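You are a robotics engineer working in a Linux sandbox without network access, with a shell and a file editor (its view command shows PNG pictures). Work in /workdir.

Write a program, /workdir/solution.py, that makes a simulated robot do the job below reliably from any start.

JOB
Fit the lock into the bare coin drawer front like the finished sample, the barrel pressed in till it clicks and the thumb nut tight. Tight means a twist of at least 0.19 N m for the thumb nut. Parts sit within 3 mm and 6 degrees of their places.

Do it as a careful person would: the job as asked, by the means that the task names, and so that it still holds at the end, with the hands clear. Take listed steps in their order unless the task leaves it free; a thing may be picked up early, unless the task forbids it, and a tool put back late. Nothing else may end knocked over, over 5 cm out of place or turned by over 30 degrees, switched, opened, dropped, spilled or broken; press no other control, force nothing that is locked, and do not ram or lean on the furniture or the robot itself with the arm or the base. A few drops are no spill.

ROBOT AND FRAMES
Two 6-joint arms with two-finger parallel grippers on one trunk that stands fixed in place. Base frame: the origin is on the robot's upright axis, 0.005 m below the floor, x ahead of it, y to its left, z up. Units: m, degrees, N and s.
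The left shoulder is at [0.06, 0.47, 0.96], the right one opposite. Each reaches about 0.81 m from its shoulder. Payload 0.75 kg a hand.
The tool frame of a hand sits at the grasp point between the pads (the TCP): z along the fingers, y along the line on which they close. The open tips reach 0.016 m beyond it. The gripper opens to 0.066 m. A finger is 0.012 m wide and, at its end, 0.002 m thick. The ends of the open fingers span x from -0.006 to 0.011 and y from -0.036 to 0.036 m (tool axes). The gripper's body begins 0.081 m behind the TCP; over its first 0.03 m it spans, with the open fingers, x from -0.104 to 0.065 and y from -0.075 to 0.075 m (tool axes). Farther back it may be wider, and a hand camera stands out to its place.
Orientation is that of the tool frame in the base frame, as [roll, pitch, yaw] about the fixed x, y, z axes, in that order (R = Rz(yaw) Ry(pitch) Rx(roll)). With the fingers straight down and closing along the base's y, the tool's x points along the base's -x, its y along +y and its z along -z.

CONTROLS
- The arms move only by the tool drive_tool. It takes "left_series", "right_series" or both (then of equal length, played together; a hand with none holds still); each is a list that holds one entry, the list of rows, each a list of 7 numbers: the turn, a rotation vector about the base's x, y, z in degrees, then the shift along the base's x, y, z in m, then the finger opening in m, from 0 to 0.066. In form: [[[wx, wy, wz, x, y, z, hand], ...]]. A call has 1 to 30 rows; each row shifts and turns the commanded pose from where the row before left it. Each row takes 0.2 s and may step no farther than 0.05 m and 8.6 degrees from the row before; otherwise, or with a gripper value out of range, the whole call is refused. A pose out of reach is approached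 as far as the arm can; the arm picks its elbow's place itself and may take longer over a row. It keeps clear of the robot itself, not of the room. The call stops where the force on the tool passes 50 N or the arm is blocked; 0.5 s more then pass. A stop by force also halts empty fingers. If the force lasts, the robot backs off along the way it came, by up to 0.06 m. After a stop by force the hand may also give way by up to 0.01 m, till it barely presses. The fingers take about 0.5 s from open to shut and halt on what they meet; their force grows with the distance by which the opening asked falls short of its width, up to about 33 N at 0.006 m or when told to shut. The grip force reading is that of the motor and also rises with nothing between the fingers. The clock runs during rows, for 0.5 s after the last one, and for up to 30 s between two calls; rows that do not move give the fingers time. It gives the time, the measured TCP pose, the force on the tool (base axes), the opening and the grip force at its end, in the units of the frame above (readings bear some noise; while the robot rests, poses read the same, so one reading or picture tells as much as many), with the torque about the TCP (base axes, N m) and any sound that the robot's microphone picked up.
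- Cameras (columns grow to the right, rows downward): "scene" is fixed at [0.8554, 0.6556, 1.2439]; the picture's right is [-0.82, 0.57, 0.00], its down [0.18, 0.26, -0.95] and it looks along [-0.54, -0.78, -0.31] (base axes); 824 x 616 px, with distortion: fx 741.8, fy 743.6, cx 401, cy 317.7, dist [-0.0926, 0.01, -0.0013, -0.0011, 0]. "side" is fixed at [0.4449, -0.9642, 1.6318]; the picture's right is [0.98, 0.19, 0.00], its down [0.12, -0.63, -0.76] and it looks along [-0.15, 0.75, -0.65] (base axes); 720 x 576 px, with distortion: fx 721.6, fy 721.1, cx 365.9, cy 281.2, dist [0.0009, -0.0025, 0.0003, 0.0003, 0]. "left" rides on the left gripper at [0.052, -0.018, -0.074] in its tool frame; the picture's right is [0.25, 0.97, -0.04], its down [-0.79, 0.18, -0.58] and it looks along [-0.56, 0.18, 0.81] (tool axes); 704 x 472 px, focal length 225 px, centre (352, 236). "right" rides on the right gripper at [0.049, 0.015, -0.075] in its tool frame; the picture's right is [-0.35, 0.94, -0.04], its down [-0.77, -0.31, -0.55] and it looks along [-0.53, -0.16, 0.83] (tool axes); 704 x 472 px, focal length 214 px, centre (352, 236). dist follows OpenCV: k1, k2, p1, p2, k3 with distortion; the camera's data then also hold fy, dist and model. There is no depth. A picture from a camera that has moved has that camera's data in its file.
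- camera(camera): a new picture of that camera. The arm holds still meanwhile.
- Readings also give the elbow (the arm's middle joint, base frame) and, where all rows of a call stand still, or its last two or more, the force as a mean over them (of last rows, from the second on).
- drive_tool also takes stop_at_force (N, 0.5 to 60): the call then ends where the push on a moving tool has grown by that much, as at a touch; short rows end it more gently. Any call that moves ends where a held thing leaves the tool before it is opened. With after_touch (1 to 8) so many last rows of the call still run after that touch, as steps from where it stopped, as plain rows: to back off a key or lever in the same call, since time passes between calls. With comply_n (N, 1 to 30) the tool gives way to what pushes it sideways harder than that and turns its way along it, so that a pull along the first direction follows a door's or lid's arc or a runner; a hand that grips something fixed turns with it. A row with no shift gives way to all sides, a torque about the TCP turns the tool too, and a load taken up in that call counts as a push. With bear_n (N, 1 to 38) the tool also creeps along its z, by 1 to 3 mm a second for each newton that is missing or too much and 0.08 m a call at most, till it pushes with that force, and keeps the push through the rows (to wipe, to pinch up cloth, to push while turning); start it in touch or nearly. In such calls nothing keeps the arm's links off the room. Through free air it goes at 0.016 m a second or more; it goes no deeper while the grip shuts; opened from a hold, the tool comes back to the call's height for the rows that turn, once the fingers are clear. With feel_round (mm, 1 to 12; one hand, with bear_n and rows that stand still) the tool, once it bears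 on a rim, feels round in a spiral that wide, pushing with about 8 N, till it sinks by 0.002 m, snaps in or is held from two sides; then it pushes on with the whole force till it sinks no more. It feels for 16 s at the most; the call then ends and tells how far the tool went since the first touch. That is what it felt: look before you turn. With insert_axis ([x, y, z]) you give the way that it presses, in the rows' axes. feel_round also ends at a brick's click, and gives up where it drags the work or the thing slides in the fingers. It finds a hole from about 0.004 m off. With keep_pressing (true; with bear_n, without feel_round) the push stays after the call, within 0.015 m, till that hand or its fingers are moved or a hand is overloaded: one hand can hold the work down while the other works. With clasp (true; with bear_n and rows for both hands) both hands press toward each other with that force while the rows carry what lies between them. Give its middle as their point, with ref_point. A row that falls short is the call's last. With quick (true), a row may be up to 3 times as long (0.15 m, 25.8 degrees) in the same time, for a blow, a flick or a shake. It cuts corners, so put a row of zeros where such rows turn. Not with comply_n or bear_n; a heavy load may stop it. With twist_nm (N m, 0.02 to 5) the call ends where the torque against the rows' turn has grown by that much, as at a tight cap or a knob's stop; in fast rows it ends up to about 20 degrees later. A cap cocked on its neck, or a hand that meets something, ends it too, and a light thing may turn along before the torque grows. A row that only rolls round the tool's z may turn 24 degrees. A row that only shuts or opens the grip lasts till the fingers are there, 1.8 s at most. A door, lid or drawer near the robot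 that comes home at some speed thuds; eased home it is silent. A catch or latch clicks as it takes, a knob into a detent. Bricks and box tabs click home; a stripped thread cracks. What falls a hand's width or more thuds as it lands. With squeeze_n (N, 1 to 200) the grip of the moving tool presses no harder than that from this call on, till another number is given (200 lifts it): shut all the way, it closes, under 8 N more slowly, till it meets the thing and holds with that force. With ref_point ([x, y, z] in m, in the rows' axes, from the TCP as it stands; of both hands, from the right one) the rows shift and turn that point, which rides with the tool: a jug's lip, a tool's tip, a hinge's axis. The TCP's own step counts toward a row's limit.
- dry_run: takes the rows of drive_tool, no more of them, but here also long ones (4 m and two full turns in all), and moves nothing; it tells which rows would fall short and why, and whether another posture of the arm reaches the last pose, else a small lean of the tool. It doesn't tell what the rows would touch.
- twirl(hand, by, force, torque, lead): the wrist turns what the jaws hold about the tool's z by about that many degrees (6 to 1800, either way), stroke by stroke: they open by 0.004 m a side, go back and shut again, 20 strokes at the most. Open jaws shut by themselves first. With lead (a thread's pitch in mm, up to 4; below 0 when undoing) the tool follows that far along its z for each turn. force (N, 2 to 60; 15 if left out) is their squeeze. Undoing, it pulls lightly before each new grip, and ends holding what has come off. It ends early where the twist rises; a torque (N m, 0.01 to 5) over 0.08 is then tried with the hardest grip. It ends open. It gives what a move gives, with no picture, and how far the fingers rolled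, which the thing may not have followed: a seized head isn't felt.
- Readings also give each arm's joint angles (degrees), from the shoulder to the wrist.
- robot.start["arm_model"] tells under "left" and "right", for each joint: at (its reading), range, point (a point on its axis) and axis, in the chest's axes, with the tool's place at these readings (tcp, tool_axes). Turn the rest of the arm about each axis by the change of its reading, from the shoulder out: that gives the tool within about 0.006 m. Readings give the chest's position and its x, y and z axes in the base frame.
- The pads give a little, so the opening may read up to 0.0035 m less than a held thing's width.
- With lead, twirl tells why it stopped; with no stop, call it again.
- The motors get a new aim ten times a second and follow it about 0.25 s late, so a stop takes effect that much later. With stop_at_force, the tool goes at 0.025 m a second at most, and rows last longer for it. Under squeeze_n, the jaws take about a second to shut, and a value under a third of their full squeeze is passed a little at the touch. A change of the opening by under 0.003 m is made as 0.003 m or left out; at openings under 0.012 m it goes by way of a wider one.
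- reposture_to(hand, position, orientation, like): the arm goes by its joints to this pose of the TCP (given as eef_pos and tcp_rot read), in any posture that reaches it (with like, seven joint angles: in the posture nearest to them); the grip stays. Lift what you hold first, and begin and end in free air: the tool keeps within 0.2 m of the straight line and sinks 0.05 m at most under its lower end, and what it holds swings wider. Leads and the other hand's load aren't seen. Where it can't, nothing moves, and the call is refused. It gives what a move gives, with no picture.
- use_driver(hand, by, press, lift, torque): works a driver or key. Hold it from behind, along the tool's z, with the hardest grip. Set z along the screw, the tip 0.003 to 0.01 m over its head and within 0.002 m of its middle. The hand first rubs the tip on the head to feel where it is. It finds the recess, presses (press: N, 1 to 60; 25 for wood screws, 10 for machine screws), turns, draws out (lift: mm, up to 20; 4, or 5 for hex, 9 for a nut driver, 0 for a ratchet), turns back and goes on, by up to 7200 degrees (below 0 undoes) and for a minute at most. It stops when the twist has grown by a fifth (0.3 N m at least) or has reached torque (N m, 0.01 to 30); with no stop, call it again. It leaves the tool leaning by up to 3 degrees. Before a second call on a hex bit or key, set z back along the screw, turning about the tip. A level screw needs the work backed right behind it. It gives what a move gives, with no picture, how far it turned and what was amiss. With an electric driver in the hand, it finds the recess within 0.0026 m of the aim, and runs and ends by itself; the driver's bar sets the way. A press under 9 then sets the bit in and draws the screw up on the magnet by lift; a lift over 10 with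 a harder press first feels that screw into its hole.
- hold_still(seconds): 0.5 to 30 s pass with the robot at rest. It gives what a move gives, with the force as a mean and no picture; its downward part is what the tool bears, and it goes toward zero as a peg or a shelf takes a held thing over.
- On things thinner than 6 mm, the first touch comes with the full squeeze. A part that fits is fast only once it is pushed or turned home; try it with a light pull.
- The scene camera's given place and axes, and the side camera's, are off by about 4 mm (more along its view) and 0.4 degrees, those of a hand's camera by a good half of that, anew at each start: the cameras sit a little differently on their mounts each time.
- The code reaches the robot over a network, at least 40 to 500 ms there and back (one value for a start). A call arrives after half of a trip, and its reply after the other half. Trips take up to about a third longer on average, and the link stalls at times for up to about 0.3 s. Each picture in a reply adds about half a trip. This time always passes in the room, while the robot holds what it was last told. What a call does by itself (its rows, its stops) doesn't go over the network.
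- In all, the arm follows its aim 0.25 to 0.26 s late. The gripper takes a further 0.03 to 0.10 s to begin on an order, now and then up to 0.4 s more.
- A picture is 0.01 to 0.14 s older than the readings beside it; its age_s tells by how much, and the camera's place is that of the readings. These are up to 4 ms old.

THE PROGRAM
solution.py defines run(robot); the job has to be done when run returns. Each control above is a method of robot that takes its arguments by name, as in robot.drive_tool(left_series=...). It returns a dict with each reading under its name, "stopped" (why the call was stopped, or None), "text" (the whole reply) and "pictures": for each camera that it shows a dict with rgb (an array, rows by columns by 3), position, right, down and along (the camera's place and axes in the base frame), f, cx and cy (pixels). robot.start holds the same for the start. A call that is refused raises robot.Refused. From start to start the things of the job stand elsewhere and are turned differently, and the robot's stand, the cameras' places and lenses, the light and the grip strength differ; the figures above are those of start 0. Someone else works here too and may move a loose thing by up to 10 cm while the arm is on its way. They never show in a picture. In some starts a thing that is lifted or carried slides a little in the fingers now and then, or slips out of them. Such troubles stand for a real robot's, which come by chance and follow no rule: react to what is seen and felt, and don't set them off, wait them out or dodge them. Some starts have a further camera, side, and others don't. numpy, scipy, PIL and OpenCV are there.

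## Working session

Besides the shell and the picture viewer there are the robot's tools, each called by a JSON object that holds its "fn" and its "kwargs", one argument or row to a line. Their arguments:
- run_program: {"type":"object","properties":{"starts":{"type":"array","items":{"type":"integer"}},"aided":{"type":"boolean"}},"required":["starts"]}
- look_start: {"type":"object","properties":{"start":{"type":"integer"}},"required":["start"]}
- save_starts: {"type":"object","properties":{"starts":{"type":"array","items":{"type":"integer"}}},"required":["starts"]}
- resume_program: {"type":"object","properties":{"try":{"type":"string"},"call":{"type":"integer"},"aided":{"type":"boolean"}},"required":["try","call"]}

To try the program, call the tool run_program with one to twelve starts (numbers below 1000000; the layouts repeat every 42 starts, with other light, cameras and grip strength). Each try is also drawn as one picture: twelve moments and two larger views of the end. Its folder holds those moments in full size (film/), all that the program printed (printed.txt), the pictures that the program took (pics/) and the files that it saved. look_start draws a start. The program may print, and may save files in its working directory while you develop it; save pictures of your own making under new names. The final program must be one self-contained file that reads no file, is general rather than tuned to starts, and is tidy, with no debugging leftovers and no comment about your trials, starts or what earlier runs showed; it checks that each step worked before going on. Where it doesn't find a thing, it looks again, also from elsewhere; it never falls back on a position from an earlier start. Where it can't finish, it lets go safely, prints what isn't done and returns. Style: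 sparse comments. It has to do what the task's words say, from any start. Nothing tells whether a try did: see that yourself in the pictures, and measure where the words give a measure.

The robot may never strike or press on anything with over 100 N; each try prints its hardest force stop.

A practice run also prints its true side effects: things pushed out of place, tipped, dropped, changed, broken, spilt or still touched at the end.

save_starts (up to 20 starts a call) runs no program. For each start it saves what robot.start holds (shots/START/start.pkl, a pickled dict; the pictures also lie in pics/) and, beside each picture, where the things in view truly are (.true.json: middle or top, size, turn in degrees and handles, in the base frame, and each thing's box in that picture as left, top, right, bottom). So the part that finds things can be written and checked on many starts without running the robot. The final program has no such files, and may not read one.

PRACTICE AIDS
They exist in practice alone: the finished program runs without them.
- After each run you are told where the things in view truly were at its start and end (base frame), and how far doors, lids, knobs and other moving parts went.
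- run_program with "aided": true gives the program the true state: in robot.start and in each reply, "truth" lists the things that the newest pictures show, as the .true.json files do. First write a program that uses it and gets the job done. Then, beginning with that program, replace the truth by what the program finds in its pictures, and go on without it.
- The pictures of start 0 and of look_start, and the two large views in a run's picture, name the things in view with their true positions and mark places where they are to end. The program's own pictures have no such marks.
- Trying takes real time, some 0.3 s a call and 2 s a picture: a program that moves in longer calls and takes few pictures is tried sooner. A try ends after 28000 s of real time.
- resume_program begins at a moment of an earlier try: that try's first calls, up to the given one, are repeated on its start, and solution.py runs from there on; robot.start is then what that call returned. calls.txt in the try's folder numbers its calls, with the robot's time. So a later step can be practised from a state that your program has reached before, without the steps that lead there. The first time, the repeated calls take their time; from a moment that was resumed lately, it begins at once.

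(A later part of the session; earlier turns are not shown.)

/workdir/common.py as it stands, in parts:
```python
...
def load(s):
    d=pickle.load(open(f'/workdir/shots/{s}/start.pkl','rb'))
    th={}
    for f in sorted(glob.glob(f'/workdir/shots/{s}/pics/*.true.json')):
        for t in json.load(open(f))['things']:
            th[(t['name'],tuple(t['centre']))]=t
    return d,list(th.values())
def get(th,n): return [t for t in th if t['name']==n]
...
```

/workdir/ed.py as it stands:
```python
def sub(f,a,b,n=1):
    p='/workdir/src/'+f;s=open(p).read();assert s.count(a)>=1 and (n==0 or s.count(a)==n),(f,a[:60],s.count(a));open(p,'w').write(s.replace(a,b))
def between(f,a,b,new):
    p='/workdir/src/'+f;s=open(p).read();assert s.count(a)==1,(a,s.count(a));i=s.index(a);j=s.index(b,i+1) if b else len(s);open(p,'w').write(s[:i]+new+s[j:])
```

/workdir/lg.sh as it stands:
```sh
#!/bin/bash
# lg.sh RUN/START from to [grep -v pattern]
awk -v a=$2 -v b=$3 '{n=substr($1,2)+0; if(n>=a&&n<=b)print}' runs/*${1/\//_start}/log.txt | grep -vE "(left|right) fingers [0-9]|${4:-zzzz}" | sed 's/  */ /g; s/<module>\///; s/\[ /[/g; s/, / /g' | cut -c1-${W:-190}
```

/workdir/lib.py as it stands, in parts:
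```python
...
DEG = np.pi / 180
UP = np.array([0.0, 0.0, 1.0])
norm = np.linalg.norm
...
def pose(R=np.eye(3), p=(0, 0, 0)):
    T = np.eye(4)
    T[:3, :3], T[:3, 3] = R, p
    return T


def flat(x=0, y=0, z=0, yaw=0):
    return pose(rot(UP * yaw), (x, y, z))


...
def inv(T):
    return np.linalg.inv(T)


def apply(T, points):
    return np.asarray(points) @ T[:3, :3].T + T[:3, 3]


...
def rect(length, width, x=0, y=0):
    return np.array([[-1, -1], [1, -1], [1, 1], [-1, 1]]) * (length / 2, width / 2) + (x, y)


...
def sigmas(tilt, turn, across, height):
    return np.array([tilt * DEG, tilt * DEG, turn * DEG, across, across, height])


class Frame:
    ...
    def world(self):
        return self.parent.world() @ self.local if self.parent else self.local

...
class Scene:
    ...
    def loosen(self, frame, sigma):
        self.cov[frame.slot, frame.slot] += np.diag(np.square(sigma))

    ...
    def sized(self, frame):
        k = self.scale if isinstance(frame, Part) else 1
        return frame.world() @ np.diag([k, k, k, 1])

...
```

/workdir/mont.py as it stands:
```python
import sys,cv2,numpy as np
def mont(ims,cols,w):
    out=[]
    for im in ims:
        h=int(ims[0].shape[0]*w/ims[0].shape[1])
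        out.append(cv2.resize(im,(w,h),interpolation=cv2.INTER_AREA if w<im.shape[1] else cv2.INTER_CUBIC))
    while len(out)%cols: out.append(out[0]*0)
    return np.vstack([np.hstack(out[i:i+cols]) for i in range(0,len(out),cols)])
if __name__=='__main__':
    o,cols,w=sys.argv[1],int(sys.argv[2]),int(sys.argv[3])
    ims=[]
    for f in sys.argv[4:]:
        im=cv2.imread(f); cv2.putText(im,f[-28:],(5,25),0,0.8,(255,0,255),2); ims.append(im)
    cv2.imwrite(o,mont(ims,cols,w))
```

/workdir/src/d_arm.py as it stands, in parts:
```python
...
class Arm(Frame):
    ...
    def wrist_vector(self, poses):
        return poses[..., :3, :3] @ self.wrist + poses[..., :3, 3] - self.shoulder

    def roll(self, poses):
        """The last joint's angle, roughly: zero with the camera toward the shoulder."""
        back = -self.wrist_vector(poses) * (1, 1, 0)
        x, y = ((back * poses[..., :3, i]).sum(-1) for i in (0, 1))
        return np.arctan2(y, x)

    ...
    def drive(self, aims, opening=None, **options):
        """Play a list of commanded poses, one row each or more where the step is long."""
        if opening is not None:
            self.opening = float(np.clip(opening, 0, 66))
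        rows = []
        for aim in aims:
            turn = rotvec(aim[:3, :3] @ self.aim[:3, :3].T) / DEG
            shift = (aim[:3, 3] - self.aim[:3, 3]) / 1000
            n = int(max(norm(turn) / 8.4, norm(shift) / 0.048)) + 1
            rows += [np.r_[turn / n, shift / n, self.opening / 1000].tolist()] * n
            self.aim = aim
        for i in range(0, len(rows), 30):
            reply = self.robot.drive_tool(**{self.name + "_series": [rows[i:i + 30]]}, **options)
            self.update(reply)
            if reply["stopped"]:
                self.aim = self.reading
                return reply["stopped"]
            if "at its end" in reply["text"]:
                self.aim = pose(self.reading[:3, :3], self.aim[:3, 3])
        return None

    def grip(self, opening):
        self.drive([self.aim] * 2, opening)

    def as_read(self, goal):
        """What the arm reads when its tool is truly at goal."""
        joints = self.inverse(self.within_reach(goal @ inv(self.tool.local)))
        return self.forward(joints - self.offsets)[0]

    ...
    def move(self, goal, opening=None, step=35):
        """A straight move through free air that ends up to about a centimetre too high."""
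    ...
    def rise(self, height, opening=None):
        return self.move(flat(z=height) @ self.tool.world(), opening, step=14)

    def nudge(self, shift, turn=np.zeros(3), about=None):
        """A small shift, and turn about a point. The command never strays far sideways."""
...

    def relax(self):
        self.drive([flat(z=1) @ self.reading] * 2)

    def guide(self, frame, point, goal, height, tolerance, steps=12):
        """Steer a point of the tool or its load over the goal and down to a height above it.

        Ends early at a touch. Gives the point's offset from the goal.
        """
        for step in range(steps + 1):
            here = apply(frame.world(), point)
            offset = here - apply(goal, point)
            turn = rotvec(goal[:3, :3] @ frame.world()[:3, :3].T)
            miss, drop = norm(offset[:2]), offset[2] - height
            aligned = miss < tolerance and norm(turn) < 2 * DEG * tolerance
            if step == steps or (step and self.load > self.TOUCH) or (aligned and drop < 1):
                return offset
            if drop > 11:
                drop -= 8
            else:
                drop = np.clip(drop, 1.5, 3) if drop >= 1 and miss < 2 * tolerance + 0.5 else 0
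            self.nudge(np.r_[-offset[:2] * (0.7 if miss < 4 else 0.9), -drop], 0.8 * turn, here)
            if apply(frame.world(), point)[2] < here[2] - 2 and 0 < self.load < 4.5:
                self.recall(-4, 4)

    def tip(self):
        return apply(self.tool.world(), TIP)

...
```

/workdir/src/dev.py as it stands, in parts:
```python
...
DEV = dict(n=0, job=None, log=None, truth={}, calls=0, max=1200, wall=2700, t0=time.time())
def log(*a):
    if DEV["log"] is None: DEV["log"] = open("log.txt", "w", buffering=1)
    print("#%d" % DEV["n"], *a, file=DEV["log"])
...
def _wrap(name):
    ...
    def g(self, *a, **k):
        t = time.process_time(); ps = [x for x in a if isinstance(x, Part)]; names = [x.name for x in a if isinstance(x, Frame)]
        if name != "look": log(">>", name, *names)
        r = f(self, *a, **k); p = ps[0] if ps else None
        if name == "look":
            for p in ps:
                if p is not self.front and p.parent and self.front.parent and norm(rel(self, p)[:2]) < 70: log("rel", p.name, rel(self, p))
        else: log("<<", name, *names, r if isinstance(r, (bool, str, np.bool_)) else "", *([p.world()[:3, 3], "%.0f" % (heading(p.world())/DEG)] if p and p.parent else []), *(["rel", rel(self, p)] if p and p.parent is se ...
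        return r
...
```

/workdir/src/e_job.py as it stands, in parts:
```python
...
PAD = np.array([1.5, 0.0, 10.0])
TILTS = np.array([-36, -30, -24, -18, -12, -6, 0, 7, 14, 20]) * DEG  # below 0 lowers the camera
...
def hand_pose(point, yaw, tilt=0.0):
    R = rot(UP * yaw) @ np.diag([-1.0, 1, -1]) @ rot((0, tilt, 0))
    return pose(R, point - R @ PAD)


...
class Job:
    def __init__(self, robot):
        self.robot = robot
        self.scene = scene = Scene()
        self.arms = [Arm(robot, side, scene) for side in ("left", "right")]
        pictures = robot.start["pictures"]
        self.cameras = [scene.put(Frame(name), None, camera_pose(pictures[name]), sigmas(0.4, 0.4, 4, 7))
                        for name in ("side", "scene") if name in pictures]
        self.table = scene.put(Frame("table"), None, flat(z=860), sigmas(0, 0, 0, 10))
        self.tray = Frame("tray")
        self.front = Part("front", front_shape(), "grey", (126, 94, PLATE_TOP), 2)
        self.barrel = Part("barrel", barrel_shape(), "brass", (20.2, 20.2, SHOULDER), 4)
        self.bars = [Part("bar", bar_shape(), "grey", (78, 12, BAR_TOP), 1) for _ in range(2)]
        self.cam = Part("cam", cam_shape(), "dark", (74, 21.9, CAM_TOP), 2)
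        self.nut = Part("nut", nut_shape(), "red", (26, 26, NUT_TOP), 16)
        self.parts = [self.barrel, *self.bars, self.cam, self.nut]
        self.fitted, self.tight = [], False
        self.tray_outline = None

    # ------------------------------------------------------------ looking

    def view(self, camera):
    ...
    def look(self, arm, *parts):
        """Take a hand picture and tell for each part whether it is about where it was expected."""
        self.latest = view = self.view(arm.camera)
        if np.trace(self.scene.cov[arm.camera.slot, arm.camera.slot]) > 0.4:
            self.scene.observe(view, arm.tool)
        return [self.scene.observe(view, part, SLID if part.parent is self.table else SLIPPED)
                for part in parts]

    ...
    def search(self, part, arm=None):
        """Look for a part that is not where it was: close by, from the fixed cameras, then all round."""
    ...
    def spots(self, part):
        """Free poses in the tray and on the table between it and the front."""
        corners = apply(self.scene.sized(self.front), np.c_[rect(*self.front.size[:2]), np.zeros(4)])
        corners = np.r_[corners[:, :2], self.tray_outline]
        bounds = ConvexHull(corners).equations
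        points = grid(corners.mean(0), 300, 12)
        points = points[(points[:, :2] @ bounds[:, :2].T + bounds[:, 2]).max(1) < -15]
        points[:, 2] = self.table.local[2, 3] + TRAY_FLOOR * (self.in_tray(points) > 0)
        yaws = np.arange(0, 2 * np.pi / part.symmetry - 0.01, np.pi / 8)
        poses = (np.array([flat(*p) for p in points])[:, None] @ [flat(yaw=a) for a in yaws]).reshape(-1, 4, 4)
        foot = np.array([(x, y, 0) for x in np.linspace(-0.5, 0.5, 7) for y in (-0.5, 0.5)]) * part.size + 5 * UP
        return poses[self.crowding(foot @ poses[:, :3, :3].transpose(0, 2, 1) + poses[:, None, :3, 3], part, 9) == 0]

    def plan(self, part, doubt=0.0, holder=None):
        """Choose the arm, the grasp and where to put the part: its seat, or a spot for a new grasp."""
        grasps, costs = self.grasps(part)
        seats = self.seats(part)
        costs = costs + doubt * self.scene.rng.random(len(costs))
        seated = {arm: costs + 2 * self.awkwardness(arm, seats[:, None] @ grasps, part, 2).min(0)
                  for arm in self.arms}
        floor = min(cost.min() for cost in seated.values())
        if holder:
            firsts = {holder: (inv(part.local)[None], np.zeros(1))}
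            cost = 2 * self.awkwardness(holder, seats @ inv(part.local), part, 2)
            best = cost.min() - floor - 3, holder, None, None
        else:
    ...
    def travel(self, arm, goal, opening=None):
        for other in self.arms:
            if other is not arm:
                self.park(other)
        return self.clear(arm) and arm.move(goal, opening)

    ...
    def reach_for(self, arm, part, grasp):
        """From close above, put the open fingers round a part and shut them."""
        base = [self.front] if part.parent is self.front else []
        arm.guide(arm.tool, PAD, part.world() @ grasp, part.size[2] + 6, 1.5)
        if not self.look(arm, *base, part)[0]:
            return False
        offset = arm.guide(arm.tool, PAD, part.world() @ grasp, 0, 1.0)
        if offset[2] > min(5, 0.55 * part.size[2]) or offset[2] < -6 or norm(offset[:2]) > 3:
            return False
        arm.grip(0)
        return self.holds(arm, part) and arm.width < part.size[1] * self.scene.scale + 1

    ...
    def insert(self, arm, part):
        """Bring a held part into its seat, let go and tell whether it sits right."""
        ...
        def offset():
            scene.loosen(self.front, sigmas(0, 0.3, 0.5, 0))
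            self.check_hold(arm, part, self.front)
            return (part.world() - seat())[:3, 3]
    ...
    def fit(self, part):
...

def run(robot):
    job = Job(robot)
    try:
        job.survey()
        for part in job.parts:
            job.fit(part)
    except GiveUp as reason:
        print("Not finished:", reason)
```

View /workdir/tmp/a.png

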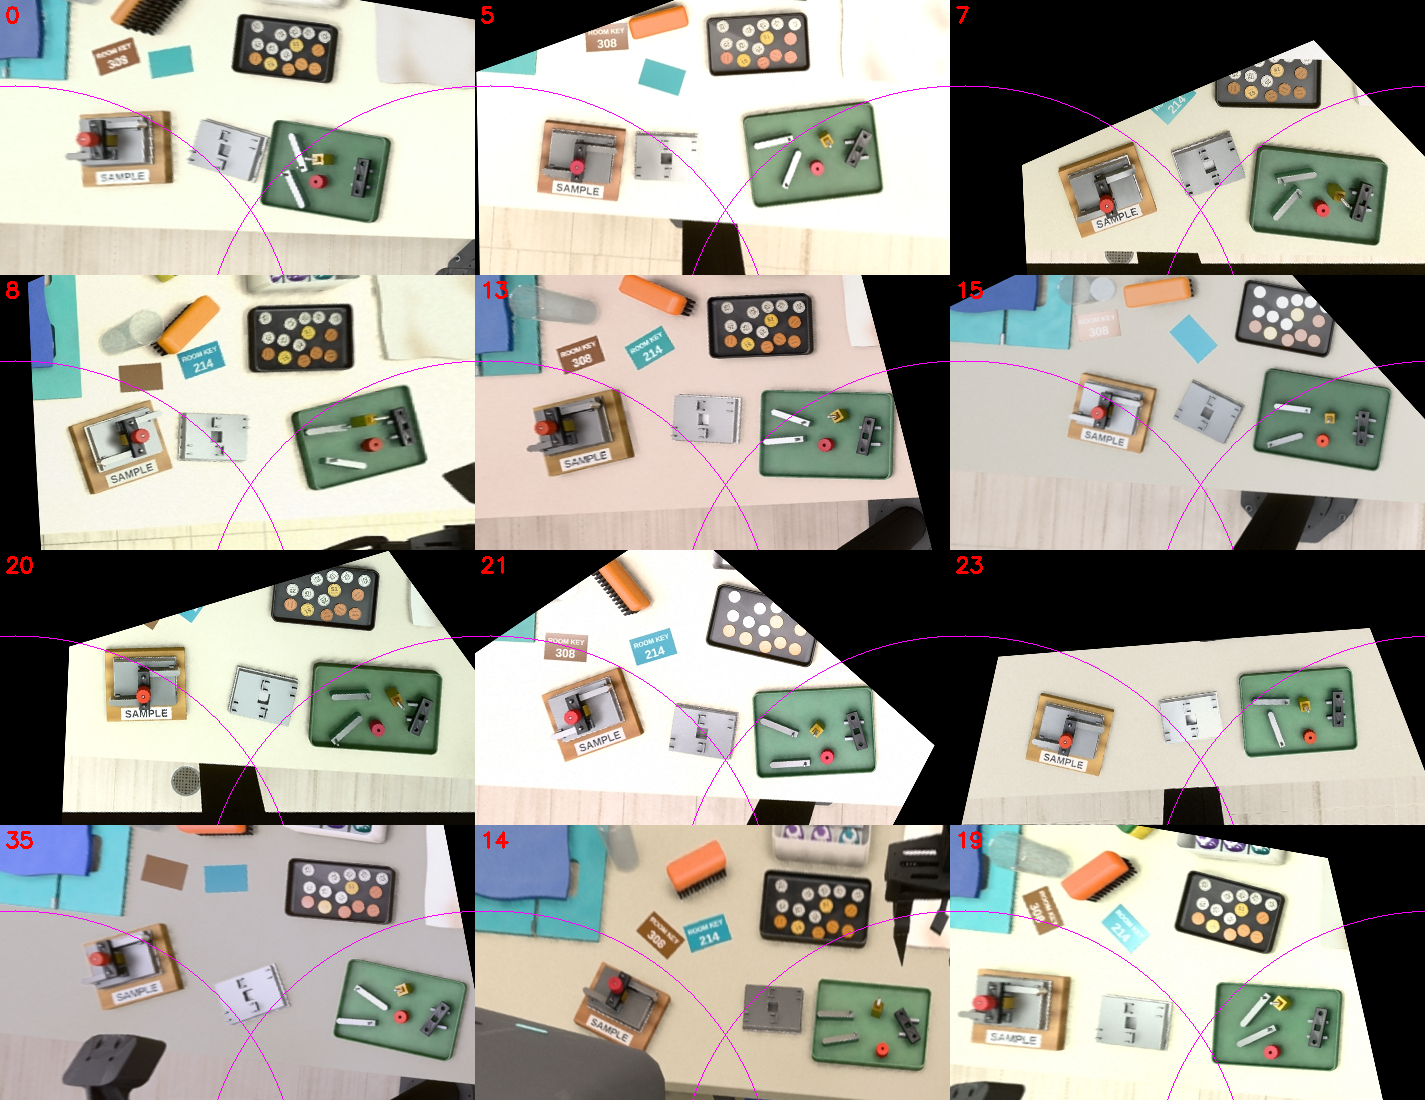

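```bash
cd /workdir; python - <<'E'
from ed import *
sub('d_arm.py','return np.arctan2(y, x)','return np.arctan2(-y, x)')
sub('d_arm.py','''            if reply["stopped"]:
                self.aim = self.reading
                return reply["stopped"]
            if "at its end" in reply["text"]:
                self.aim = pose(self.reading[:3, :3], self.aim[:3, 3])
        return None
''','''            if reply["stopped"] or "at its end" in reply["text"]:
                self.aim = self.reading
                return reply["stopped"] or "a joint is at its end"
            if "out of reach" in reply["text"] and norm(self.aim - self.reading) > 25:
                self.aim = self.reading
        return None
''')
sub('d_arm.py','''            self.nudge(np.r_[-offset[:2] * (0.7 if miss < 4 else 0.9), -drop], 0.8 * turn, here)
''','''            if self.nudge(np.r_[-offset[:2] * (0.7 if miss < 4 else 0.9), -drop], 0.8 * turn, here):
                return apply(frame.world(), point) - apply(goal, point)
''')
sub('d_arm.py','''    def relax(self):''','''    def bear(self, force):
        for _ in range(6):
            if abs(force - self.load) < 3 or self.nudge(UP * np.clip(1.3 * (self.load - force), -12, 12)):
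                break

    def relax(self):''')
sub('e_job.py','''        self.tray_outline = None

''','''        self.tray_outline = None
        self.bare = np.zeros((0, 2))  # corners of the table's area that the front has stood on

''')
sub('e_job.py','''        corners = apply(self.scene.sized(self.front), np.c_[rect(*self.front.size[:2]), np.zeros(4)])
        corners = np.r_[corners[:, :2], self.tray_outline]
''','''        corners = np.r_[self.bare, self.tray_outline]
''')
sub('e_job.py','''        grasps, costs = self.grasps(part)
        seats = self.seats(part)
''','''        corners = apply(self.scene.sized(self.front), np.c_[rect(*self.front.size[:2]), np.zeros(4)])
        self.bare = np.r_[self.bare, corners[:, :2]]
        grasps, costs = self.grasps(part)
        seats = self.seats(part)
''')
sub('e_job.py','''

def run(robot):''','''
    # ------------------------------------------------------------ tightening

    def nut_grasp(self, yaw, tilt):
        return hand_pose(apply(self.scene.sized(self.nut), 10 * UP), yaw, tilt) @ flat(PAD[0] * 0.7)

    def plan_stroke(self):
        """The arm, tilt, first yaw and sweep of the longest clockwise stroke within reach."""
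        options = []
        for arm in self.arms:
            out = (self.nut.world()[:3, 3] - arm.shoulder)[:2]
            middle = np.arctan2(out[1], out[0])
            for tilt in TILTS[TILTS <= 0]:
                halves = np.arange(0, 156, 5) * DEG
                reach = norm(arm.wrist_vector(np.array([self.nut_grasp(middle + a, tilt) for a in halves])), axis=1)
                half = halves[reach < arm.REACH].max(initial=0)
                options.append((half * (1 + 0.9 * tilt) - reach[0] / 1e4, arm, tilt, middle + half, 2 * half))
        return max(options, key=lambda option: option[0])[1:]

    def take_nut(self, arm, yaw, tilt):
        nut, scene = self.nut, self.scene
        opening = nut.size[1] * scene.scale + 12
        if norm((arm.tip() - nut.world()[:3, 3])[:2]) > 25:
            self.travel(arm, flat(z=60) @ self.nut_grasp(yaw, tilt), 60)
            if not self.look(arm, self.front)[0]:
                self.search(self.front, arm)
                return False
        arm.move(flat(z=22) @ self.nut_grasp(yaw, tilt), opening)
        if self.reach_for(arm, nut, inv(nut.world()) @ self.nut_grasp(yaw, tilt)):
            return True
        arm.grip(opening)
        arm.rise(30)
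        return False

    def stroke(self, arm, sweep, press=10):
        axis = apply(arm.tool.world(), apply(inv(arm.tool.world()) @ self.nut.world(), 10 * UP) * (1, 0, 1))
        arm.bear(press)
        start = arm.tool.world()
        lag = (arm.aim - arm.as_read(start))[:3, 3]
        angles = np.linspace(0, -sweep, int(sweep / (8 * DEG)) + 2)[1:]
        for chunk in np.array_split(angles, len(angles) // 4 + 1):
            path = [flat(*lag) @ arm.as_read(flat(*axis, a) @ flat(*-axis) @ start) for a in chunk]
            if arm.drive(path, twist_nm=0.25):
                return True
            lag[2] += np.clip(arm.load - press, -5, 5)
        return False

    def tighten(self):
        for _ in range(40):
            arm, tilt, yaw, sweep = self.plan_stroke()
            if not self.take_nut(arm, yaw, tilt):
                continue
            if self.stroke(arm, sweep):
                self.look(arm, self.front, self.nut)
                return
            self.nut.local = self.nut.local @ flat(z=-0.13 * sweep)
            self.scene.loosen(self.nut, sigmas(0.3, 0, 0.3, 0.6))
            self.scene.loosen(self.front, sigmas(0, 3, 2, 0))
            arm.relax()
            arm.grip(arm.width + 13)
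            arm.rise(18)


def run(robot):''')
sub('e_job.py','''            job.fit(part)
''','''            job.fit(part)
        job.tighten()
''')
sub('e_job.py','if not self.look(arm, *base, part)[0]:\n            return False','if not all(self.look(arm, *base, part)):\n            return False')
sub('dev.py','''        else: log("<<"''','''            if DEV["truth"] and self.nut in self.fitted: log("TRUE", *["%s %s %.0f" % (t["name"][-6:], np.array(t["centre"]) * 1000, t.get("yaw", t.get("turn", 0))) for t in DEV["truth"] if t["name"] in ("thumb nut", "bare coin drawer front")])
        else: log("<<"''')
E
python - <<'E'
import sys;sys.path.insert(0,'/workdir')
from common import *
d,th=load(5);print(get(th,'thumb nut'))
E
grep -n "truth" x4.py x3.py | head -5; ./mk.sh
```

```text
[{'name': 'thumb nut', 'centre': [0.475, -0.181, 0.862], 'size': [0.027, 0.027, 0.014], 'yaw': -61.0, 'tilt': 0, 'foot_top_z': [0.855, 0.869], 'box': [304, 312, 320, 328]}]
x3.py:11:        log("front %.1f" % (heading(f.world())/DEG), f.world()[:2, 3], "tip", apply(T, TIP)/sc.scale, "lean", T[:2, 2]/DEG, "roll %.0f" % (arm.joints[5]/DEG), "Fz", arm.force[2], "Mz", arm.moment[2], [(t["foot_top_z"], t["yaw"], t["tilt"]) for t in DEV["truth"] if t["name"] == "thumb nut"], [t["tilt"] for t in DEV["truth"] if t["name"] == "lock barrel"])
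```

{"fn": "run_program", "kwargs": {
  "starts": [14,15],
  "aided": true
}}

```text
start 14: the program ran to its end; ended at 1006 s after 1002 calls; force stops 0; side effects: none; picture: runs/017_start14/film.png
truly, at the start (base frame, m): bare coin drawer front middle [0.426, -0.097, 0.868], turned -94.0 degrees; locking bar middle [0.361, -0.23, 0.874], turned 99.0 degrees; locking bar middle [0.409, -0.221, 0.874], turned 89.0 degrees; lock cam middle [0.384, -0.362, 0.875], turned -60.0 degrees; lock barrel middle [0.417, -0.303, 0.883], turned -20.0 degrees; thumb nut middle [0.338, -0.312, 0.871], turned -113.0 degrees; green parts tray middle [0.391, -0.292, 0.867], turned -95.0 degrees; lock sample middle [0.426, 0.202, 0.887], turned -117.0 degrees; laundry token middle [0.579, -0.246, 0.866], turned 95.0 degrees; laundry token middle [0.588, -0.216, 0.866], turned -119.0 degrees; laundry token middle [0.576, -0.188, 0.866], turned 101.0 degrees; laundry token middle [0.62, -0.253, 0.866], turned -50.0 degrees; dollar coin middle [0.588, -0.147, 0.866], turned 116.0 degrees; quarter coin middle [0.609, -0.181, 0.866], turned 131.0 degrees; dollar coin middle [0.63, -0.204, 0.866], turned -87.0 degrees; coin tray middle [0.621, -0.182, 0.868], turned 85.0 degrees
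truly, at the end (base frame, m): bare coin drawer front middle [0.439, -0.079, 0.868], turned 4.0 degrees; locking bar middle [0.409, -0.107, 0.882], turned -175.0 degrees; locking bar middle [0.47, -0.051, 0.882], turned 5.0 degrees; lock cam middle [0.439, -0.079, 0.885], turned -4.0 degrees; lock barrel middle [0.439, -0.079, 0.883], turned 1.0 degrees; thumb nut middle [0.439, -0.079, 0.897], turned -172.0 degrees; laundry token middle [0.599, -0.112, 0.866], turned 173.0 degrees; dollar coin middle [0.588, -0.147, 0.866], turned 116.0 degrees; laundry token middle [0.576, -0.188, 0.866], turned 101.0 degrees; room key card middle [0.583, 0.034, 0.861], turned -72.0 degrees; quarter coin middle [0.631, -0.116, 0.866], turned 93.0 degrees; quarter coin middle [0.622, -0.149, 0.866], turned 8.0 degrees; quarter coin middle [0.609, -0.181, 0.866], turned 131.0 degrees; laundry token middle [0.588, -0.216, 0.866], turned -119.0 degrees; coin tray middle [0.621, -0.182, 0.868], turned 85.0 degrees; green parts tray middle [0.399, -0.29, 0.867], turned -96.0 degrees

start 15: the program ran to its end; ended at 519 s after 442 calls; force stops 2, the hardest at 50 N; side effects: none; picture: runs/017_start15/film.png
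truly, at the start (base frame, m): bare coin drawer front middle [0.529, -0.02, 0.859], turned -117.0 degrees; locking bar middle [0.476, -0.175, 0.865], turned -74.0 degrees; locking bar middle [0.538, -0.189, 0.865], turned 82.0 degrees; lock cam middle [0.499, -0.327, 0.866], turned 84.0 degrees; lock barrel middle [0.52, -0.264, 0.874], turned 89.0 degrees; thumb nut middle [0.475, -0.248, 0.862], turned -136.0 degrees; green parts tray middle [0.514, -0.247, 0.858], turned -100.0 degrees; lock sample middle [0.53, 0.17, 0.877], turned -103.0 degrees; laundry token middle [0.67, -0.231, 0.856], turned 89.0 degrees; laundry token middle [0.672, -0.179, 0.856], turned 95.0 degrees
truly, at the end (base frame, m): bare coin drawer front middle [0.514, -0.075, 0.859], turned -126.0 degrees; locking bar middle [0.482, -0.206, 0.865], turned -75.0 degrees; locking bar middle [0.544, -0.222, 0.865], turned 81.0 degrees; lock cam middle [0.501, -0.359, 0.866], turned 83.0 degrees; lock barrel middle [0.55, -0.295, 0.874], turned 158.0 degrees; thumb nut middle [0.479, -0.28, 0.862], turned -138.0 degrees; green parts tray middle [0.519, -0.281, 0.858], turned -101.0 degrees; laundry token middle [0.67, -0.231, 0.856], turned 89.0 degrees; laundry token middle [0.681, -0.205, 0.856], turned -124.0 degrees; laundry token middle [0.672, -0.179, 0.856], turned 95.0 degrees; laundry token middle [0.709, -0.24, 0.856], turned -56.0 degrees; quarter coin middle [0.737, -0.255, 0.856], turned -167.0 degrees; quarter coin middle [0.703, -0.176, 0.856], turned 125.0 degrees; dollar coin middle [0.722, -0.198, 0.856], turned -92.0 degrees; coin tray middle [0.715, -0.178, 0.858], turned 79.0 degrees; dollar coin middle [0.686, -0.144, 0.856], turned 110.0 degrees
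Not finished: the barrel would not go into its place
```

```bash
cd /workdir; cat > sm.sh <<'E'
#!/bin/bash
# sm.sh RUN/START [from to] : summary lines
awk -v a=${2:-0} -v b=${3:-99999} '{n=substr($1,2)+0; if(n>=a&&n<=b)print}' runs/*${1/\//_start}/log.txt | grep -E "<<|!!" | grep -vE "<< (plan|fit|search|stroke)|<< find .* True|4.0 degrees" | sed 's/  */ /g; s/\[ /[/g; s/ cpu.*//; s/ t[0-9]* \[.*!!/ !!/; s/ hand out of reach, approached as far as the arm can//; s/<< //' | cut -c1-${W:-130} | head -${N:-45}
E
chmod +x sm.sh; ./sm.sh 17/14; grep TRUE runs/017_start14/log.txt | sed 's/  */ /g' | head -50
```

```text
#8 survey
#23 pick right barrel True [408.4 -304.1 922.1] 68
#40 press_home/nudge !! None ['heard: snap']
#46 insert right barrel True [422.9 -96.2 860.8] -4 rel [0.4 -0.1 4.0 0.2 -0.2 -89.6]
#49 pick right bar False [353.3 -230.6 861.1] 98
#64 pick right bar True [349.6 -233.3 929.3] 98
#195 insert right bar False [400.8 -62.5 877.1] 87
#331 insert right bar False [405.8 -61.5 878.3] 87
#487 insert right bar False [408.3 -52.7 879.9] 86
#521 insert right bar True [408.8 -53.9 867.7] 86 rel [32.6 26.3 11.9 0.0 0.1 -0.4]
#524 pick right bar False [409.1 -223.3 860.3] 89
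#539 pick right bar True [405.8 -223.1 928.4] 89
#566 insert right bar True [459.4 -116.2 865.9] -93 rel [-31.5 -27.9 10.5 2.3 2.4 -179.9]
#580 pick right cam True [379.3 -360.2 932.3] 31
#625 insert right cam True [433.3 -86.6 877.4] -3 rel [-0.2 0.2 23.5 -0.0 -0.1 -90.3]
#638 pick right nut True [335.8 -316.1 930.4] 1
#666 insert right nut True [431.1 -83.8 887.2] 42 rel [-0.9 -0.6 35.2 0.0 -0.0 -45.2]
#1002 tighten
#669 TRUE front [436.0 -85.0 868.0] -93 mb nut [436.0 -86.0 900.0] -70
#698 TRUE front [435.0 -86.0 868.0] -93 mb nut [436.0 -85.0 899.0] -20
#729 TRUE front [436.0 -85.0 868.0] -93 mb nut [436.0 -85.0 898.0] 31
#759 TRUE front [436.0 -85.0 868.0] -93 mb nut [437.0 -85.0 897.0] 81
#786 TRUE front [438.0 -83.0 868.0] -93 mb nut [438.0 -84.0 897.0] 132
#816 TRUE front [439.0 -79.0 868.0] 4 mb nut [439.0 -79.0 897.0] -172
#824 TRUE front [439.0 -79.0 868.0] 4 mb nut [439.0 -79.0 897.0] -172
#830 TRUE front [439.0 -79.0 868.0] 4 mb nut [439.0 -79.0 897.0] -172
#835 TRUE front [439.0 -79.0 868.0] 4 mb nut [439.0 -79.0 897.0] -172
#840 TRUE front [439.0 -79.0 868.0] 4 mb nut [439.0 -79.0 897.0] -172
#845 TRUE front [439.0 -79.0 868.0] 4 mb nut [439.0 -79.0 897.0] -172
#850 TRUE front [439.0 -79.0 868.0] 4 mb nut [439.0 -79.0 897.0] -172
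#856 TRUE front [439.0 -79.0 868.0] 4 mb nut [439.0 -79.0 897.0] -172
#861 TRUE front [439.0 -79.0 868.0] 4 mb nut [439.0 -79.0 897.0] -172
#865 TRUE front [439.0 -79.0 868.0] 4 mb nut [439.0 -79.0 897.0] -172
#870 TRUE front [439.0 -79.0 868.0] 4 mb nut [439.0 -79.0 897.0] -172
#879 TRUE front [439.0 -79.0 868.0] 4 mb nut [439.0 -79.0 897.0] -172
#883 TRUE front [439.0 -79.0 868.0] 4 mb nut [439.0 -79.0 897.0] -172
#887 TRUE front [439.0 -79.0 868.0] 4 mb nut [439.0 -79.0 897.0] -172
#891 TRUE front [439.0 -79.0 868.0] 4 mb nut [439.0 -79.0 897.0] -172
#896 TRUE front [439.0 -79.0 868.0] 4 mb nut [439.0 -79.0 897.0] -172
#901 TRUE front [439.0 -79.0 868.0] 4 mb nut [439.0 -79.0 897.0] -172
#911 TRUE front [439.0 -79.0 868.0] 4 mb nut [439.0 -79.0 897.0] -172
#916 TRUE front [439.0 -79.0 868.0] 4 mb nut [439.0 -79.0 897.0] -172
#921 TRUE front [439.0 -79.0 868.0] 4 mb nut [439.0 -79.0 897.0] -172
#925 TRUE front [439.0 -79.0 868.0] 4 mb nut [439.0 -79.0 897.0] -172
#929 TRUE front [439.0 -79.0 868.0] 4 mb nut [439.0 -79.0 897.0] -172
#933 TRUE front [439.0 -79.0 868.0] 4 mb nut [439.0 -79.0 897.0] -172
#937 TRUE front [439.0 -79.0 868.0] 4 mb nut [439.0 -79.0 897.0] -172
#945 TRUE front [439.0 -79.0 868.0] 4 mb nut [439.0 -79.0 897.0] -172
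#949 TRUE front [439.0 -79.0 868.0] 4 mb nut [439.0 -79.0 897.0] -172
#953 TRUE front [439.0 -79.0 868.0] 4 mb nut [439.0 -79.0 897.0] -172
#958 TRUE front [439.0 -79.0 868.0] 4 mb nut [439.0 -79.0 897.0] -172
#963 TRUE front [439.0 -79.0 868.0] 4 mb nut [439.0 -79.0 897.0] -172
#972 TRUE front [439.0 -79.0 868.0] 4 mb nut [439.0 -79.0 897.0] -172
#978 TRUE front [439.0 -79.0 868.0] 4 mb nut [439.0 -79.0 897.0] -172
#987 TRUE front [439.0 -79.0 868.0] 4 mb nut [439.0 -79.0 897.0] -172
#991 TRUE front [439.0 -79.0 868.0] 4 mb nut [439.0 -79.0 897.0] -172
#995 TRUE front [439.0 -79.0 868.0] 4 mb nut [439.0 -79.0 897.0] -172
#1000 TRUE front [439.0 -79.0 868.0] 4 mb nut [439.0 -79.0 897.0] -172
```

```bash
cd /workdir; W=130 ./lg.sh 17/14 765 826 "TRUE|>>|<<" | sed 's/ t[0-9]* / /'; python ov.py 17/14 786 816 824
```

```text
#765 guide/nudge [435.6 -83.4 919.1] lag [-0.9 0.9 0.6] F [0.1 0.4 2.8] M 0.01 w36.7 g0
#766 guide/nudge [435.1 -83.9 916.3] lag [-1.0 1.4 0.4] F [-5.7 -7.8 0.3] M 0.03 w36.7 g0
#767 guide/nudge [435.7 -84.5 912.9] lag [-1.7 2.4 0.8] F [-6.2 -6.9 -0.4] M 0.02 w36.7 g0
#768 guide/nudge [435.1 -84.2 911.1] lag [-1.7 2.9 1.1] F [-5.8 -7.0 0.0] M 0.01 w36.7 g0
#769 reach_for/grip [435.8 -83.2 911.2] lag [-2.4 1.9 1.0] F [5.1 5.9 9.7] M 0.01 w23.1 g33
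#770 tighten/stroke [434.7 -82.3 911.2] lag [-1.3 0.8 1.0] F [-5.2 -5.9 -0.5] M 0.01 w23.1 g33
#771 tighten/stroke [434.7 -81.4 911.1] lag [-1.4 -0.3 -3.9] F [-8.2 -8.1 2.3] M 0.02 w23.0 g33
#772 tighten/stroke [435.2 -80.7 911.3] lag [-2.0 -1.1 -9.1] F [-5.5 -5.2 9.0] M -0.01 w23.0 g33
#773 tighten/stroke [436.3 -80.5 911.1] lag [-3.4 -1.4 -8.4] F [-6.7 -7.0 4.8] M 0.02 w23.0 g33
#774 tighten/stroke [437.3 -81.3 910.7] lag [-4.6 -0.4 -11.3] F [-1.0 -0.8 10.4] M 0.06 w23.0 g33
#775 tighten/stroke [438.0 -81.9 910.3] lag [-5.4 0.4 -10.2] F [4.5 3.4 14.7] M 0.02 w23.0 g33
#776 tighten/stroke [438.4 -82.8 910.4] lag [-5.8 1.5 -6.7] F [6.1 5.1 14.2] M 0.03 w23.0 g33
#777 tighten/stroke [438.1 -83.6 910.2] lag [-5.4 2.5 -3.9] F [2.1 0.4 7.1] M 0.02 w23.0 g33
#778 tighten/stroke [437.7 -83.6 910.1] lag [-4.8 2.6 -7.0] F [-0.3 -1.6 11.5] M 0.04 w23.0 g33
#779 tighten/stroke [436.9 -83.5 910.0] lag [-3.8 2.5 -5.1] F [-1.3 -3.1 9.6] M 0.02 w23.0 g33
#780 tighten/relax [437.6 -83.3 909.9] lag [-0.7 -0.2 1.1] F [6.9 6.3 8.7] M 0.01 w23.1 g34
#781 tighten/grip [437.9 -82.9 910.1] lag [-1.0 -0.6 0.9] F [4.1 4.2 1.6] M 0.01 w36.1 g0
#782 rise/move [437.8 -84.3 926.4] lag [-0.1 1.2 14.7] F [-2.3 -1.6 -4.4] M 0.01 w36.1 g0
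#783 take_nut/move [438.7 -85.1 940.6] lag [-4.0 1.5 5.2] F [4.4 2.4 2.0] M -0.04 w36.1 g0
#784 take_nut/move [435.6 -84.9 931.5] lag [-0.9 1.3 14.3] F [-1.1 -1.1 -4.6] M 0.02 w36.1 g0
#785 guide/nudge [434.1 -82.2 930.6] lag [0.4 -1.1 15.2] F [10.2 11.2 -0.2] M 0.01 w36.1 g0
#786 see right front 0.48/0.51 d [0.0 0.7 -0.1] [1.9 -1.4 0.3] k0.935
#786 see right nut 0.34/0.37 d [-0.1 -0.1 0.0] [-0.4 -0.2 -0.1] k0.935
#786 rel nut [-0.3 -0.0 31.9 -0.5 0.1 -45.2]
#787 guide/nudge [435.0 -81.4 924.2] lag [0.9 -1.5 10.1] F [9.5 9.9 1.6] M -0.01 w36.1 g0
#788 guide/nudge [435.4 -81.4 922.4] lag [1.2 -1.6 6.8] F [-0.2 0.0 0.0] M -0.01 w36.1 g0
#789 guide/nudge [436.4 -82.9 922.2] lag [0.7 -0.2 3.7] F [-0.7 -0.5 1.1] M 0.01 w36.1 g0
#790 guide/nudge [436.1 -82.9 920.5] lag [0.8 0.8 2.3] F [-10.0 -10.4 -1.9] M 0.02 w36.1 g0
#791 guide/nudge [436.0 -82.2 918.2] lag [0.9 1.1 1.6] F [-7.3 -8.5 -1.0] M -0.03 w36.1 g0
#792 guide/nudge [436.3 -81.9 914.9] lag [0.7 1.3 1.9] F [-9.5 -9.5 -0.6] M 0.02 w36.1 g0
#793 guide/nudge [437.3 -79.5 913.4] lag [-0.4 -0.9 0.4] F [0.5 0.9 2.9] M -0.04 w36.1 g0
#794 guide/nudge [435.8 -81.2 905.5] lag [0.2 -0.5 6.0] F [6.6 7.4 2.1] M -0.03 w36.1 g0
#795 reach_for/grip [436.1 -81.6 905.4] lag [-0.1 -0.1 4.1] F [0.6 1.4 0.6] M -0.03 w23.1 g34
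#796 bear/nudge [436.3 -81.4 905.1] lag [-0.3 -0.3 -7.6] F [3.8 3.6 13.2] M -0.03 w23.1 g33
#797 tighten/stroke [435.5 -79.9 905.2] lag [0.6 -1.6 -7.7] F [-7.9 -8.2 5.7] M 0.13 w22.7 g33
#798 tighten/stroke [437.6 -80.3 905.4] lag [-1.4 -1.1 -9.9] F [-6.0 -6.7 9.0] M 0.44 w22.7 g33
#799 tighten/stroke [437.4 -80.0 905.4] lag [-1.0 -1.3 -9.1] F [-8.3 -9.2 7.2] M 0.39 w22.7 g33
#800 tighten/stroke [436.2 -78.2 905.2] lag [0.4 -3.2 -9.2] F [-7.8 -8.1 5.2] M 0.41 w22.7 g33
#801 tighten/stroke [436.2 -77.7 905.0] lag [0.5 -3.9 -11.6] F [-5.0 -4.1 8.6] M 0.43 w22.7 g33
#802 tighten/stroke [436.5 -77.6 904.9] lag [0.3 -4.2 -11.6] F [2.1 0.6 11.8] M 0.49 w22.7 g33
#803 tighten/stroke [435.8 -77.1 905.0] lag [0.9 -4.9 -10.4] F [6.8 7.2 14.6] M 0.44 w22.7 g33
#804 tighten/stroke [435.5 -77.4 905.0] lag [1.0 -4.8 -7.8] F [1.2 2.0 10.4] M 0.35 w22.7 g34
#805 tighten/stroke [436.4 -77.8 904.8] lag [-0.1 -4.4 -7.6] F [7.2 6.5 11.7] M 0.35 w22.7 g33
#806 tighten/stroke [437.8 -79.9 905.0] lag [-1.6 -2.2 -8.0] F [5.9 4.8 10.2] M 0.35 w22.8 g33
#807 tighten/relax [438.0 -80.2 904.9] lag [-0.2 0.3 1.1] F [8.0 7.2 8.3] M 0.13 w22.7 g33
#808 tighten/grip [438.5 -79.9 904.9] lag [-0.7 0.0 1.1] F [5.8 5.1 1.7] M -0.05 w35.7 g0
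#809 rise/move [436.9 -81.4 918.9] lag [1.4 1.3 17.0] F [5.3 4.4 -3.6] M -0.01 w35.7 g0
#810 take_nut/move [439.6 -81.0 941.9] lag [-3.7 -0.8 3.5] F [3.3 1.6 0.5] M -0.02 w35.7 g0
#811 take_nut/move [438.8 -80.0 935.6] lag [-2.9 -1.8 9.8] F [13.9 14.9 1.0] M 0.01 w35.7 g0
#812 guide/nudge [435.0 -79.9 936.5] lag [0.3 -2.3 8.9] F [12.6 14.2 2.5] M -0.01 w35.7 g0
#813 guide/nudge [436.2 -82.1 933.7] lag [-0.3 -1.5 8.7] F [12.1 12.8 0.9] M 0.01 w35.7 g0
#814 guide/nudge [436.3 -82.0 931.4] lag [-0.7 -1.4 8.0] F [9.7 11.1 0.4] M -0.01 w35.7 g0
#815 guide/nudge [436.6 -82.7 931.1] lag [-1.2 -0.6 6.8] F [12.2 11.9 1.0] M -0.02 w35.7 g0
#816 see right front 0.14/0.14 --
#816 see right nut 0.42/0.43 d [-0.2 -0.5 0.2] [3.4 2.6 -1.4] k0.935
#816 rel nut [-0.3 -0.1 31.0 -0.7 -0.1 -45.2]
#817 take_nut/grip [436.6 -82.7 931.1] lag [-1.2 -0.6 6.8] F [11.4 13.0 1.3] M 0.01 w35.7 g0
#818 rise/move [438.6 -83.1 970.8] lag [-2.3 0.0 3.3] F [-5.6 -6.2 -4.6] M 0.03 w35.7 g0
#819 take_nut/move [437.8 -77.3 942.1] lag [-1.5 -0.5 -5.1] F [3.3 3.1 3.1] M 0.02 w35.7 g0
#820 guide/nudge [436.0 -77.7 934.5] lag [-0.0 -0.3 -2.5] F [5.3 4.6 2.8] M 0.01 w35.7 g0
#821 guide/nudge [435.3 -78.1 934.2] lag [0.9 -0.1 -5.2] F [-5.2 -6.1 -0.5] M -0.03 w35.7 g0
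#822 guide/nudge [434.8 -78.2 928.8] lag [2.1 0.2 -2.8] F [-7.9 -8.7 -1.4] M 0.04 w35.7 g0
#823 guide/nudge [435.4 -77.6 928.8] lag [2.6 -0.2 -2.8] F [-6.5 -5.4 0.0] M -0.01 w35.7 g0
#824 see right front 0.03/0.09 --
#824 see right nut 0.35/0.37 d [-0.1 -0.2 0.1] [0.3 0.2 -0.3] k0.935
#824 rel nut [-0.3 -0.1 30.9 -0.7 -0.1 -45.2]
#825 take_nut/grip [435.4 -77.6 928.8] lag [2.6 -0.2 -2.8] F [-7.1 -6.0 0.4] M 0.01 w35.7 g0
#826 rise/move [435.4 -78.3 967.3] lag [-0.3 0.3 4.5] F [-5.8 -6.5 -4.6] M 0.0 w35.7 g0
```

View /workdir/tmp/a.png

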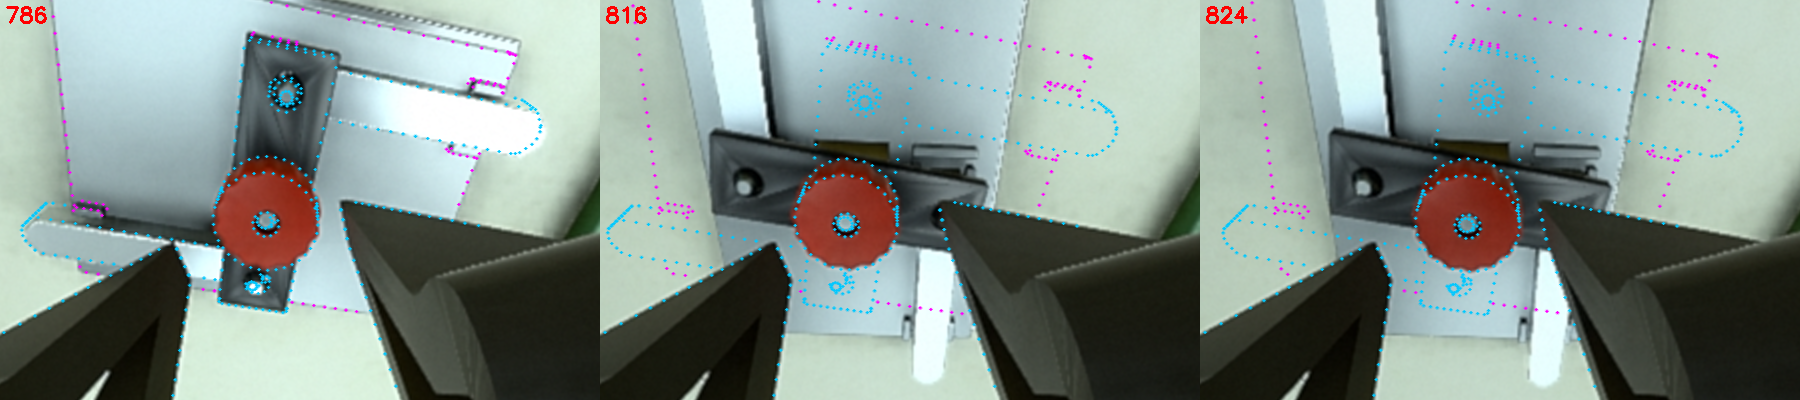

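```bash
cd /workdir; W=130 ./lg.sh 17/14 61 108 "TRUE|>>|<<" | sed 's/ t[0-9]* / /; s/ M .* w/ w/'; python ov.py 17/14 $(grep "rel bar" runs/017_start14/log.txt | head -6 | cut -d' ' -f1 | tr -d '#')
```

```text
#61 guide/nudge [361.3 -225.8 883.1] lag [1.9 -0.5 -2.7] F [0.5 1.5 3.0] w23.5 g0
#62 guide/nudge [361.6 -225.5 882.3] lag [1.7 -0.6 -4.1] F [-2.6 -1.9 7.3] w23.6 g0
#63 reach_for/grip [359.8 -225.3 882.0] lag [3.5 -0.8 -3.8] F [-3.6 -1.1 13.3] w10.4 g33
#64 rise/move [357.3 -229.3 952.9] lag [1.8 2.8 10.5] F [1.0 -0.2 -6.1] w10.4 g32
#65 travel/move [405.4 -59.9 956.6] lag [-0.2 -0.7 4.2] F [-8.9 -11.2 -3.9] w10.4 g33
#66 see right front 0.53/0.51 d [0.3 0.1 -0.1] [0.8 1.5 -0.8] k0.939
#66 see right bar 0.43/0.49 d [0.0 1.0 -0.5] [0.5 0.3 0.4] k0.939
#66 rel bar [32.3 25.9 82.8 -1.0 0.7 -0.1]
#67 guide/nudge [404.0 -59.5 914.7] lag [0.6 -1.2 -1.4] F [0.5 0.8 3.9] w10.4 g32
#68 guide/nudge [403.7 -58.5 907.0] lag [1.5 -2.5 0.7] F [0.5 1.1 3.2] w10.4 g33
#69 guide/nudge [403.7 -60.1 904.0] lag [2.4 -1.9 3.7] F [3.3 3.8 1.6] w10.4 g33
#70 guide/nudge [404.2 -60.3 903.5] lag [2.7 -1.5 1.2] F [-2.6 -4.3 1.4] w10.4 g33
#71 guide/nudge [405.9 -59.2 901.8] lag [1.5 -2.3 0.3] F [1.4 2.6 2.1] w10.3 g33
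#72 guide/nudge [405.7 -59.8 899.7] lag [1.1 -2.2 2.4] F [1.9 2.1 2.3] w10.3 g33
#73 guide/nudge [404.7 -61.5 898.1] lag [1.5 -0.5 4.0] F [-8.6 -9.1 -3.2] w10.3 g33
#74 guide/nudge [404.2 -61.1 898.1] lag [2.2 0.3 4.0] F [-5.2 -6.8 -0.6] w10.3 g33
#75 see right front 0.49/0.48 d [0.1 0.2 0.1] [0.9 -0.2 0.2] k0.939
#75 see right bar 0.40/0.41 d [-0.0 0.5 -0.2] [-0.1 -0.1 0.4] k0.940
#75 rel bar [29.1 28.1 21.1 0.3 0.7 -0.4]
#76 guide/nudge [405.6 -59.1 898.2] lag [1.5 -0.2 3.9] F [-3.3 -4.7 0.0] w10.3 g33
#77 see right front 0.46/0.47 d [0.0 -0.2 0.3] [-0.1 0.3 0.2] k0.940
#77 see right bar 0.35/0.34 d [-0.0 0.0 -0.0] [0.0 -0.1 0.0] k0.940
#77 rel bar [31.9 26.1 20.9 -0.3 0.3 -0.7]
#78 guide/nudge [405.3 -57.6 897.9] lag [1.1 -1.7 4.2] F [3.4 3.6 1.6] w10.3 g32
#79 guide/nudge [405.0 -58.1 896.8] lag [1.0 -2.4 5.3] F [7.4 10.4 6.2] w10.3 g33
#80 guide/nudge [404.9 -58.1 896.8] lag [0.8 -3.1 5.3] F [7.6 10.2 5.3] w10.3 g32
#81 guide/nudge [404.9 -58.1 896.7] lag [0.6 -3.9 5.4] F [5.9 7.9 3.3] w10.3 g33
#82 guide/nudge [404.1 -59.2 895.4] lag [1.3 -3.6 6.7] F [9.2 10.3 2.6] w10.3 g33
#83 guide/nudge [404.1 -59.2 895.3] lag [1.6 -3.7 3.8] F [6.2 8.7 4.1] w10.3 g33
#84 guide/nudge [404.1 -59.2 895.2] lag [2.0 -3.7 0.9] F [5.4 7.0 9.2] w10.3 g33
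#85 see right front 0.48/0.48 d [0.2 -0.1 0.2] [0.3 0.1 0.0] k0.940
#85 see right bar 0.35/0.35 d [0.1 0.1 -0.1] [-0.1 -0.0 0.0] k0.940
#85 rel bar [31.7 27.6 17.6 -0.1 -0.3 -0.2]
#86 insert/relax [404.2 -59.1 895.3] lag [-0.1 -0.1 0.9] F [1.6 2.2 8.4] w10.3 g33
#87 rise/move [402.2 -60.9 904.8] lag [1.9 1.6 15.1] F [-2.1 -2.9 -5.2] w10.3 g33
#88 guide/nudge [403.3 -59.5 905.1] lag [1.2 0.7 14.7] F [4.1 4.6 -2.0] w10.3 g33
#89 guide/nudge [404.8 -57.4 903.5] lag [0.3 -1.0 13.3] F [8.3 10.5 0.3] w10.3 g32
#90 guide/nudge [404.8 -57.4 903.4] lag [-0.2 -2.1 13.4] F [5.5 6.1 -1.3] w10.3 g33
#91 guide/nudge [404.2 -58.6 903.0] lag [-0.1 -2.0 13.8] F [5.7 8.4 -2.4] w10.3 g33
#92 guide/nudge [403.6 -58.9 902.6] lag [0.5 -1.9 12.1] F [8.5 11.4 -0.2] w10.3 g32
#93 guide/nudge [403.6 -59.0 900.7] lag [0.9 -1.9 12.2] F [8.3 9.4 0.1] w10.3 g33
#94 see right front 0.48/0.48 d [0.1 0.1 -0.2] [-0.0 0.2 -0.1] k0.940
#94 see right bar 0.41/0.40 d [0.1 0.2 0.0] [-0.1 -0.1 0.0] k0.940
#94 rel bar [31.8 28.0 23.7 0.0 0.1 0.0]
#95 guide/nudge [403.7 -58.9 900.7] lag [1.1 -1.8 10.7] F [4.6 5.3 -0.6] w10.3 g33
#96 guide/nudge [404.0 -58.4 897.5] lag [1.1 -2.3 7.9] F [5.6 6.4 1.8] w10.3 g33
#97 guide/nudge [403.8 -58.6 895.4] lag [1.4 -2.3 3.1] F [3.7 5.2 0.7] w10.3 g34
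#98 guide/nudge [404.2 -58.8 895.4] lag [1.2 -2.1 0.1] F [-4.7 -3.8 -0.2] w10.3 g33
#99 guide/nudge [404.2 -58.8 895.4] lag [1.2 -2.1 -2.9] F [-2.6 -1.7 2.2] w10.3 g33
#100 guide/nudge [404.1 -59.1 892.5] lag [1.3 -1.7 -3.0] F [-3.1 -5.3 2.2] w10.3 g33
#101 guide/nudge [404.2 -59.0 892.5] lag [1.2 -1.5 -6.0] F [-2.2 -2.3 3.3] w10.3 g33
#102 guide/nudge [404.3 -58.8 892.4] lag [1.1 -1.5 -8.9] F [-7.7 -8.7 8.6] w10.3 g33
#103 see right front 0.51/0.51 d [0.1 -0.2 0.4] [0.1 0.1 0.1] k0.940
#103 see right bar 0.38/0.41 d [0.1 0.1 -0.0] [-0.1 -0.1 0.1] k0.940
#103 rel bar [32.0 27.0 14.8 -0.1 0.4 -0.5]
#104 insert/relax [404.6 -59.1 892.4] lag [-0.3 0.3 1.0] F [0.3 0.1 3.9] w10.3 g33
#105 rise/move [403.8 -60.5 903.0] lag [0.7 1.2 16.8] F [1.1 2.0 -6.8] w10.3 g33
#106 guide/nudge [404.1 -58.5 905.1] lag [-0.0 -0.9 10.6] F [10.5 11.6 -0.7] w10.3 g33
#107 guide/nudge [404.0 -58.6 902.9] lag [-0.2 -1.6 9.8] F [10.7 11.8 -1.8] w10.3 g33
#108 guide/nudge [402.5 -58.6 900.8] lag [1.2 -2.3 9.8] F [9.9 12.4 -0.9] w10.3 g33
```

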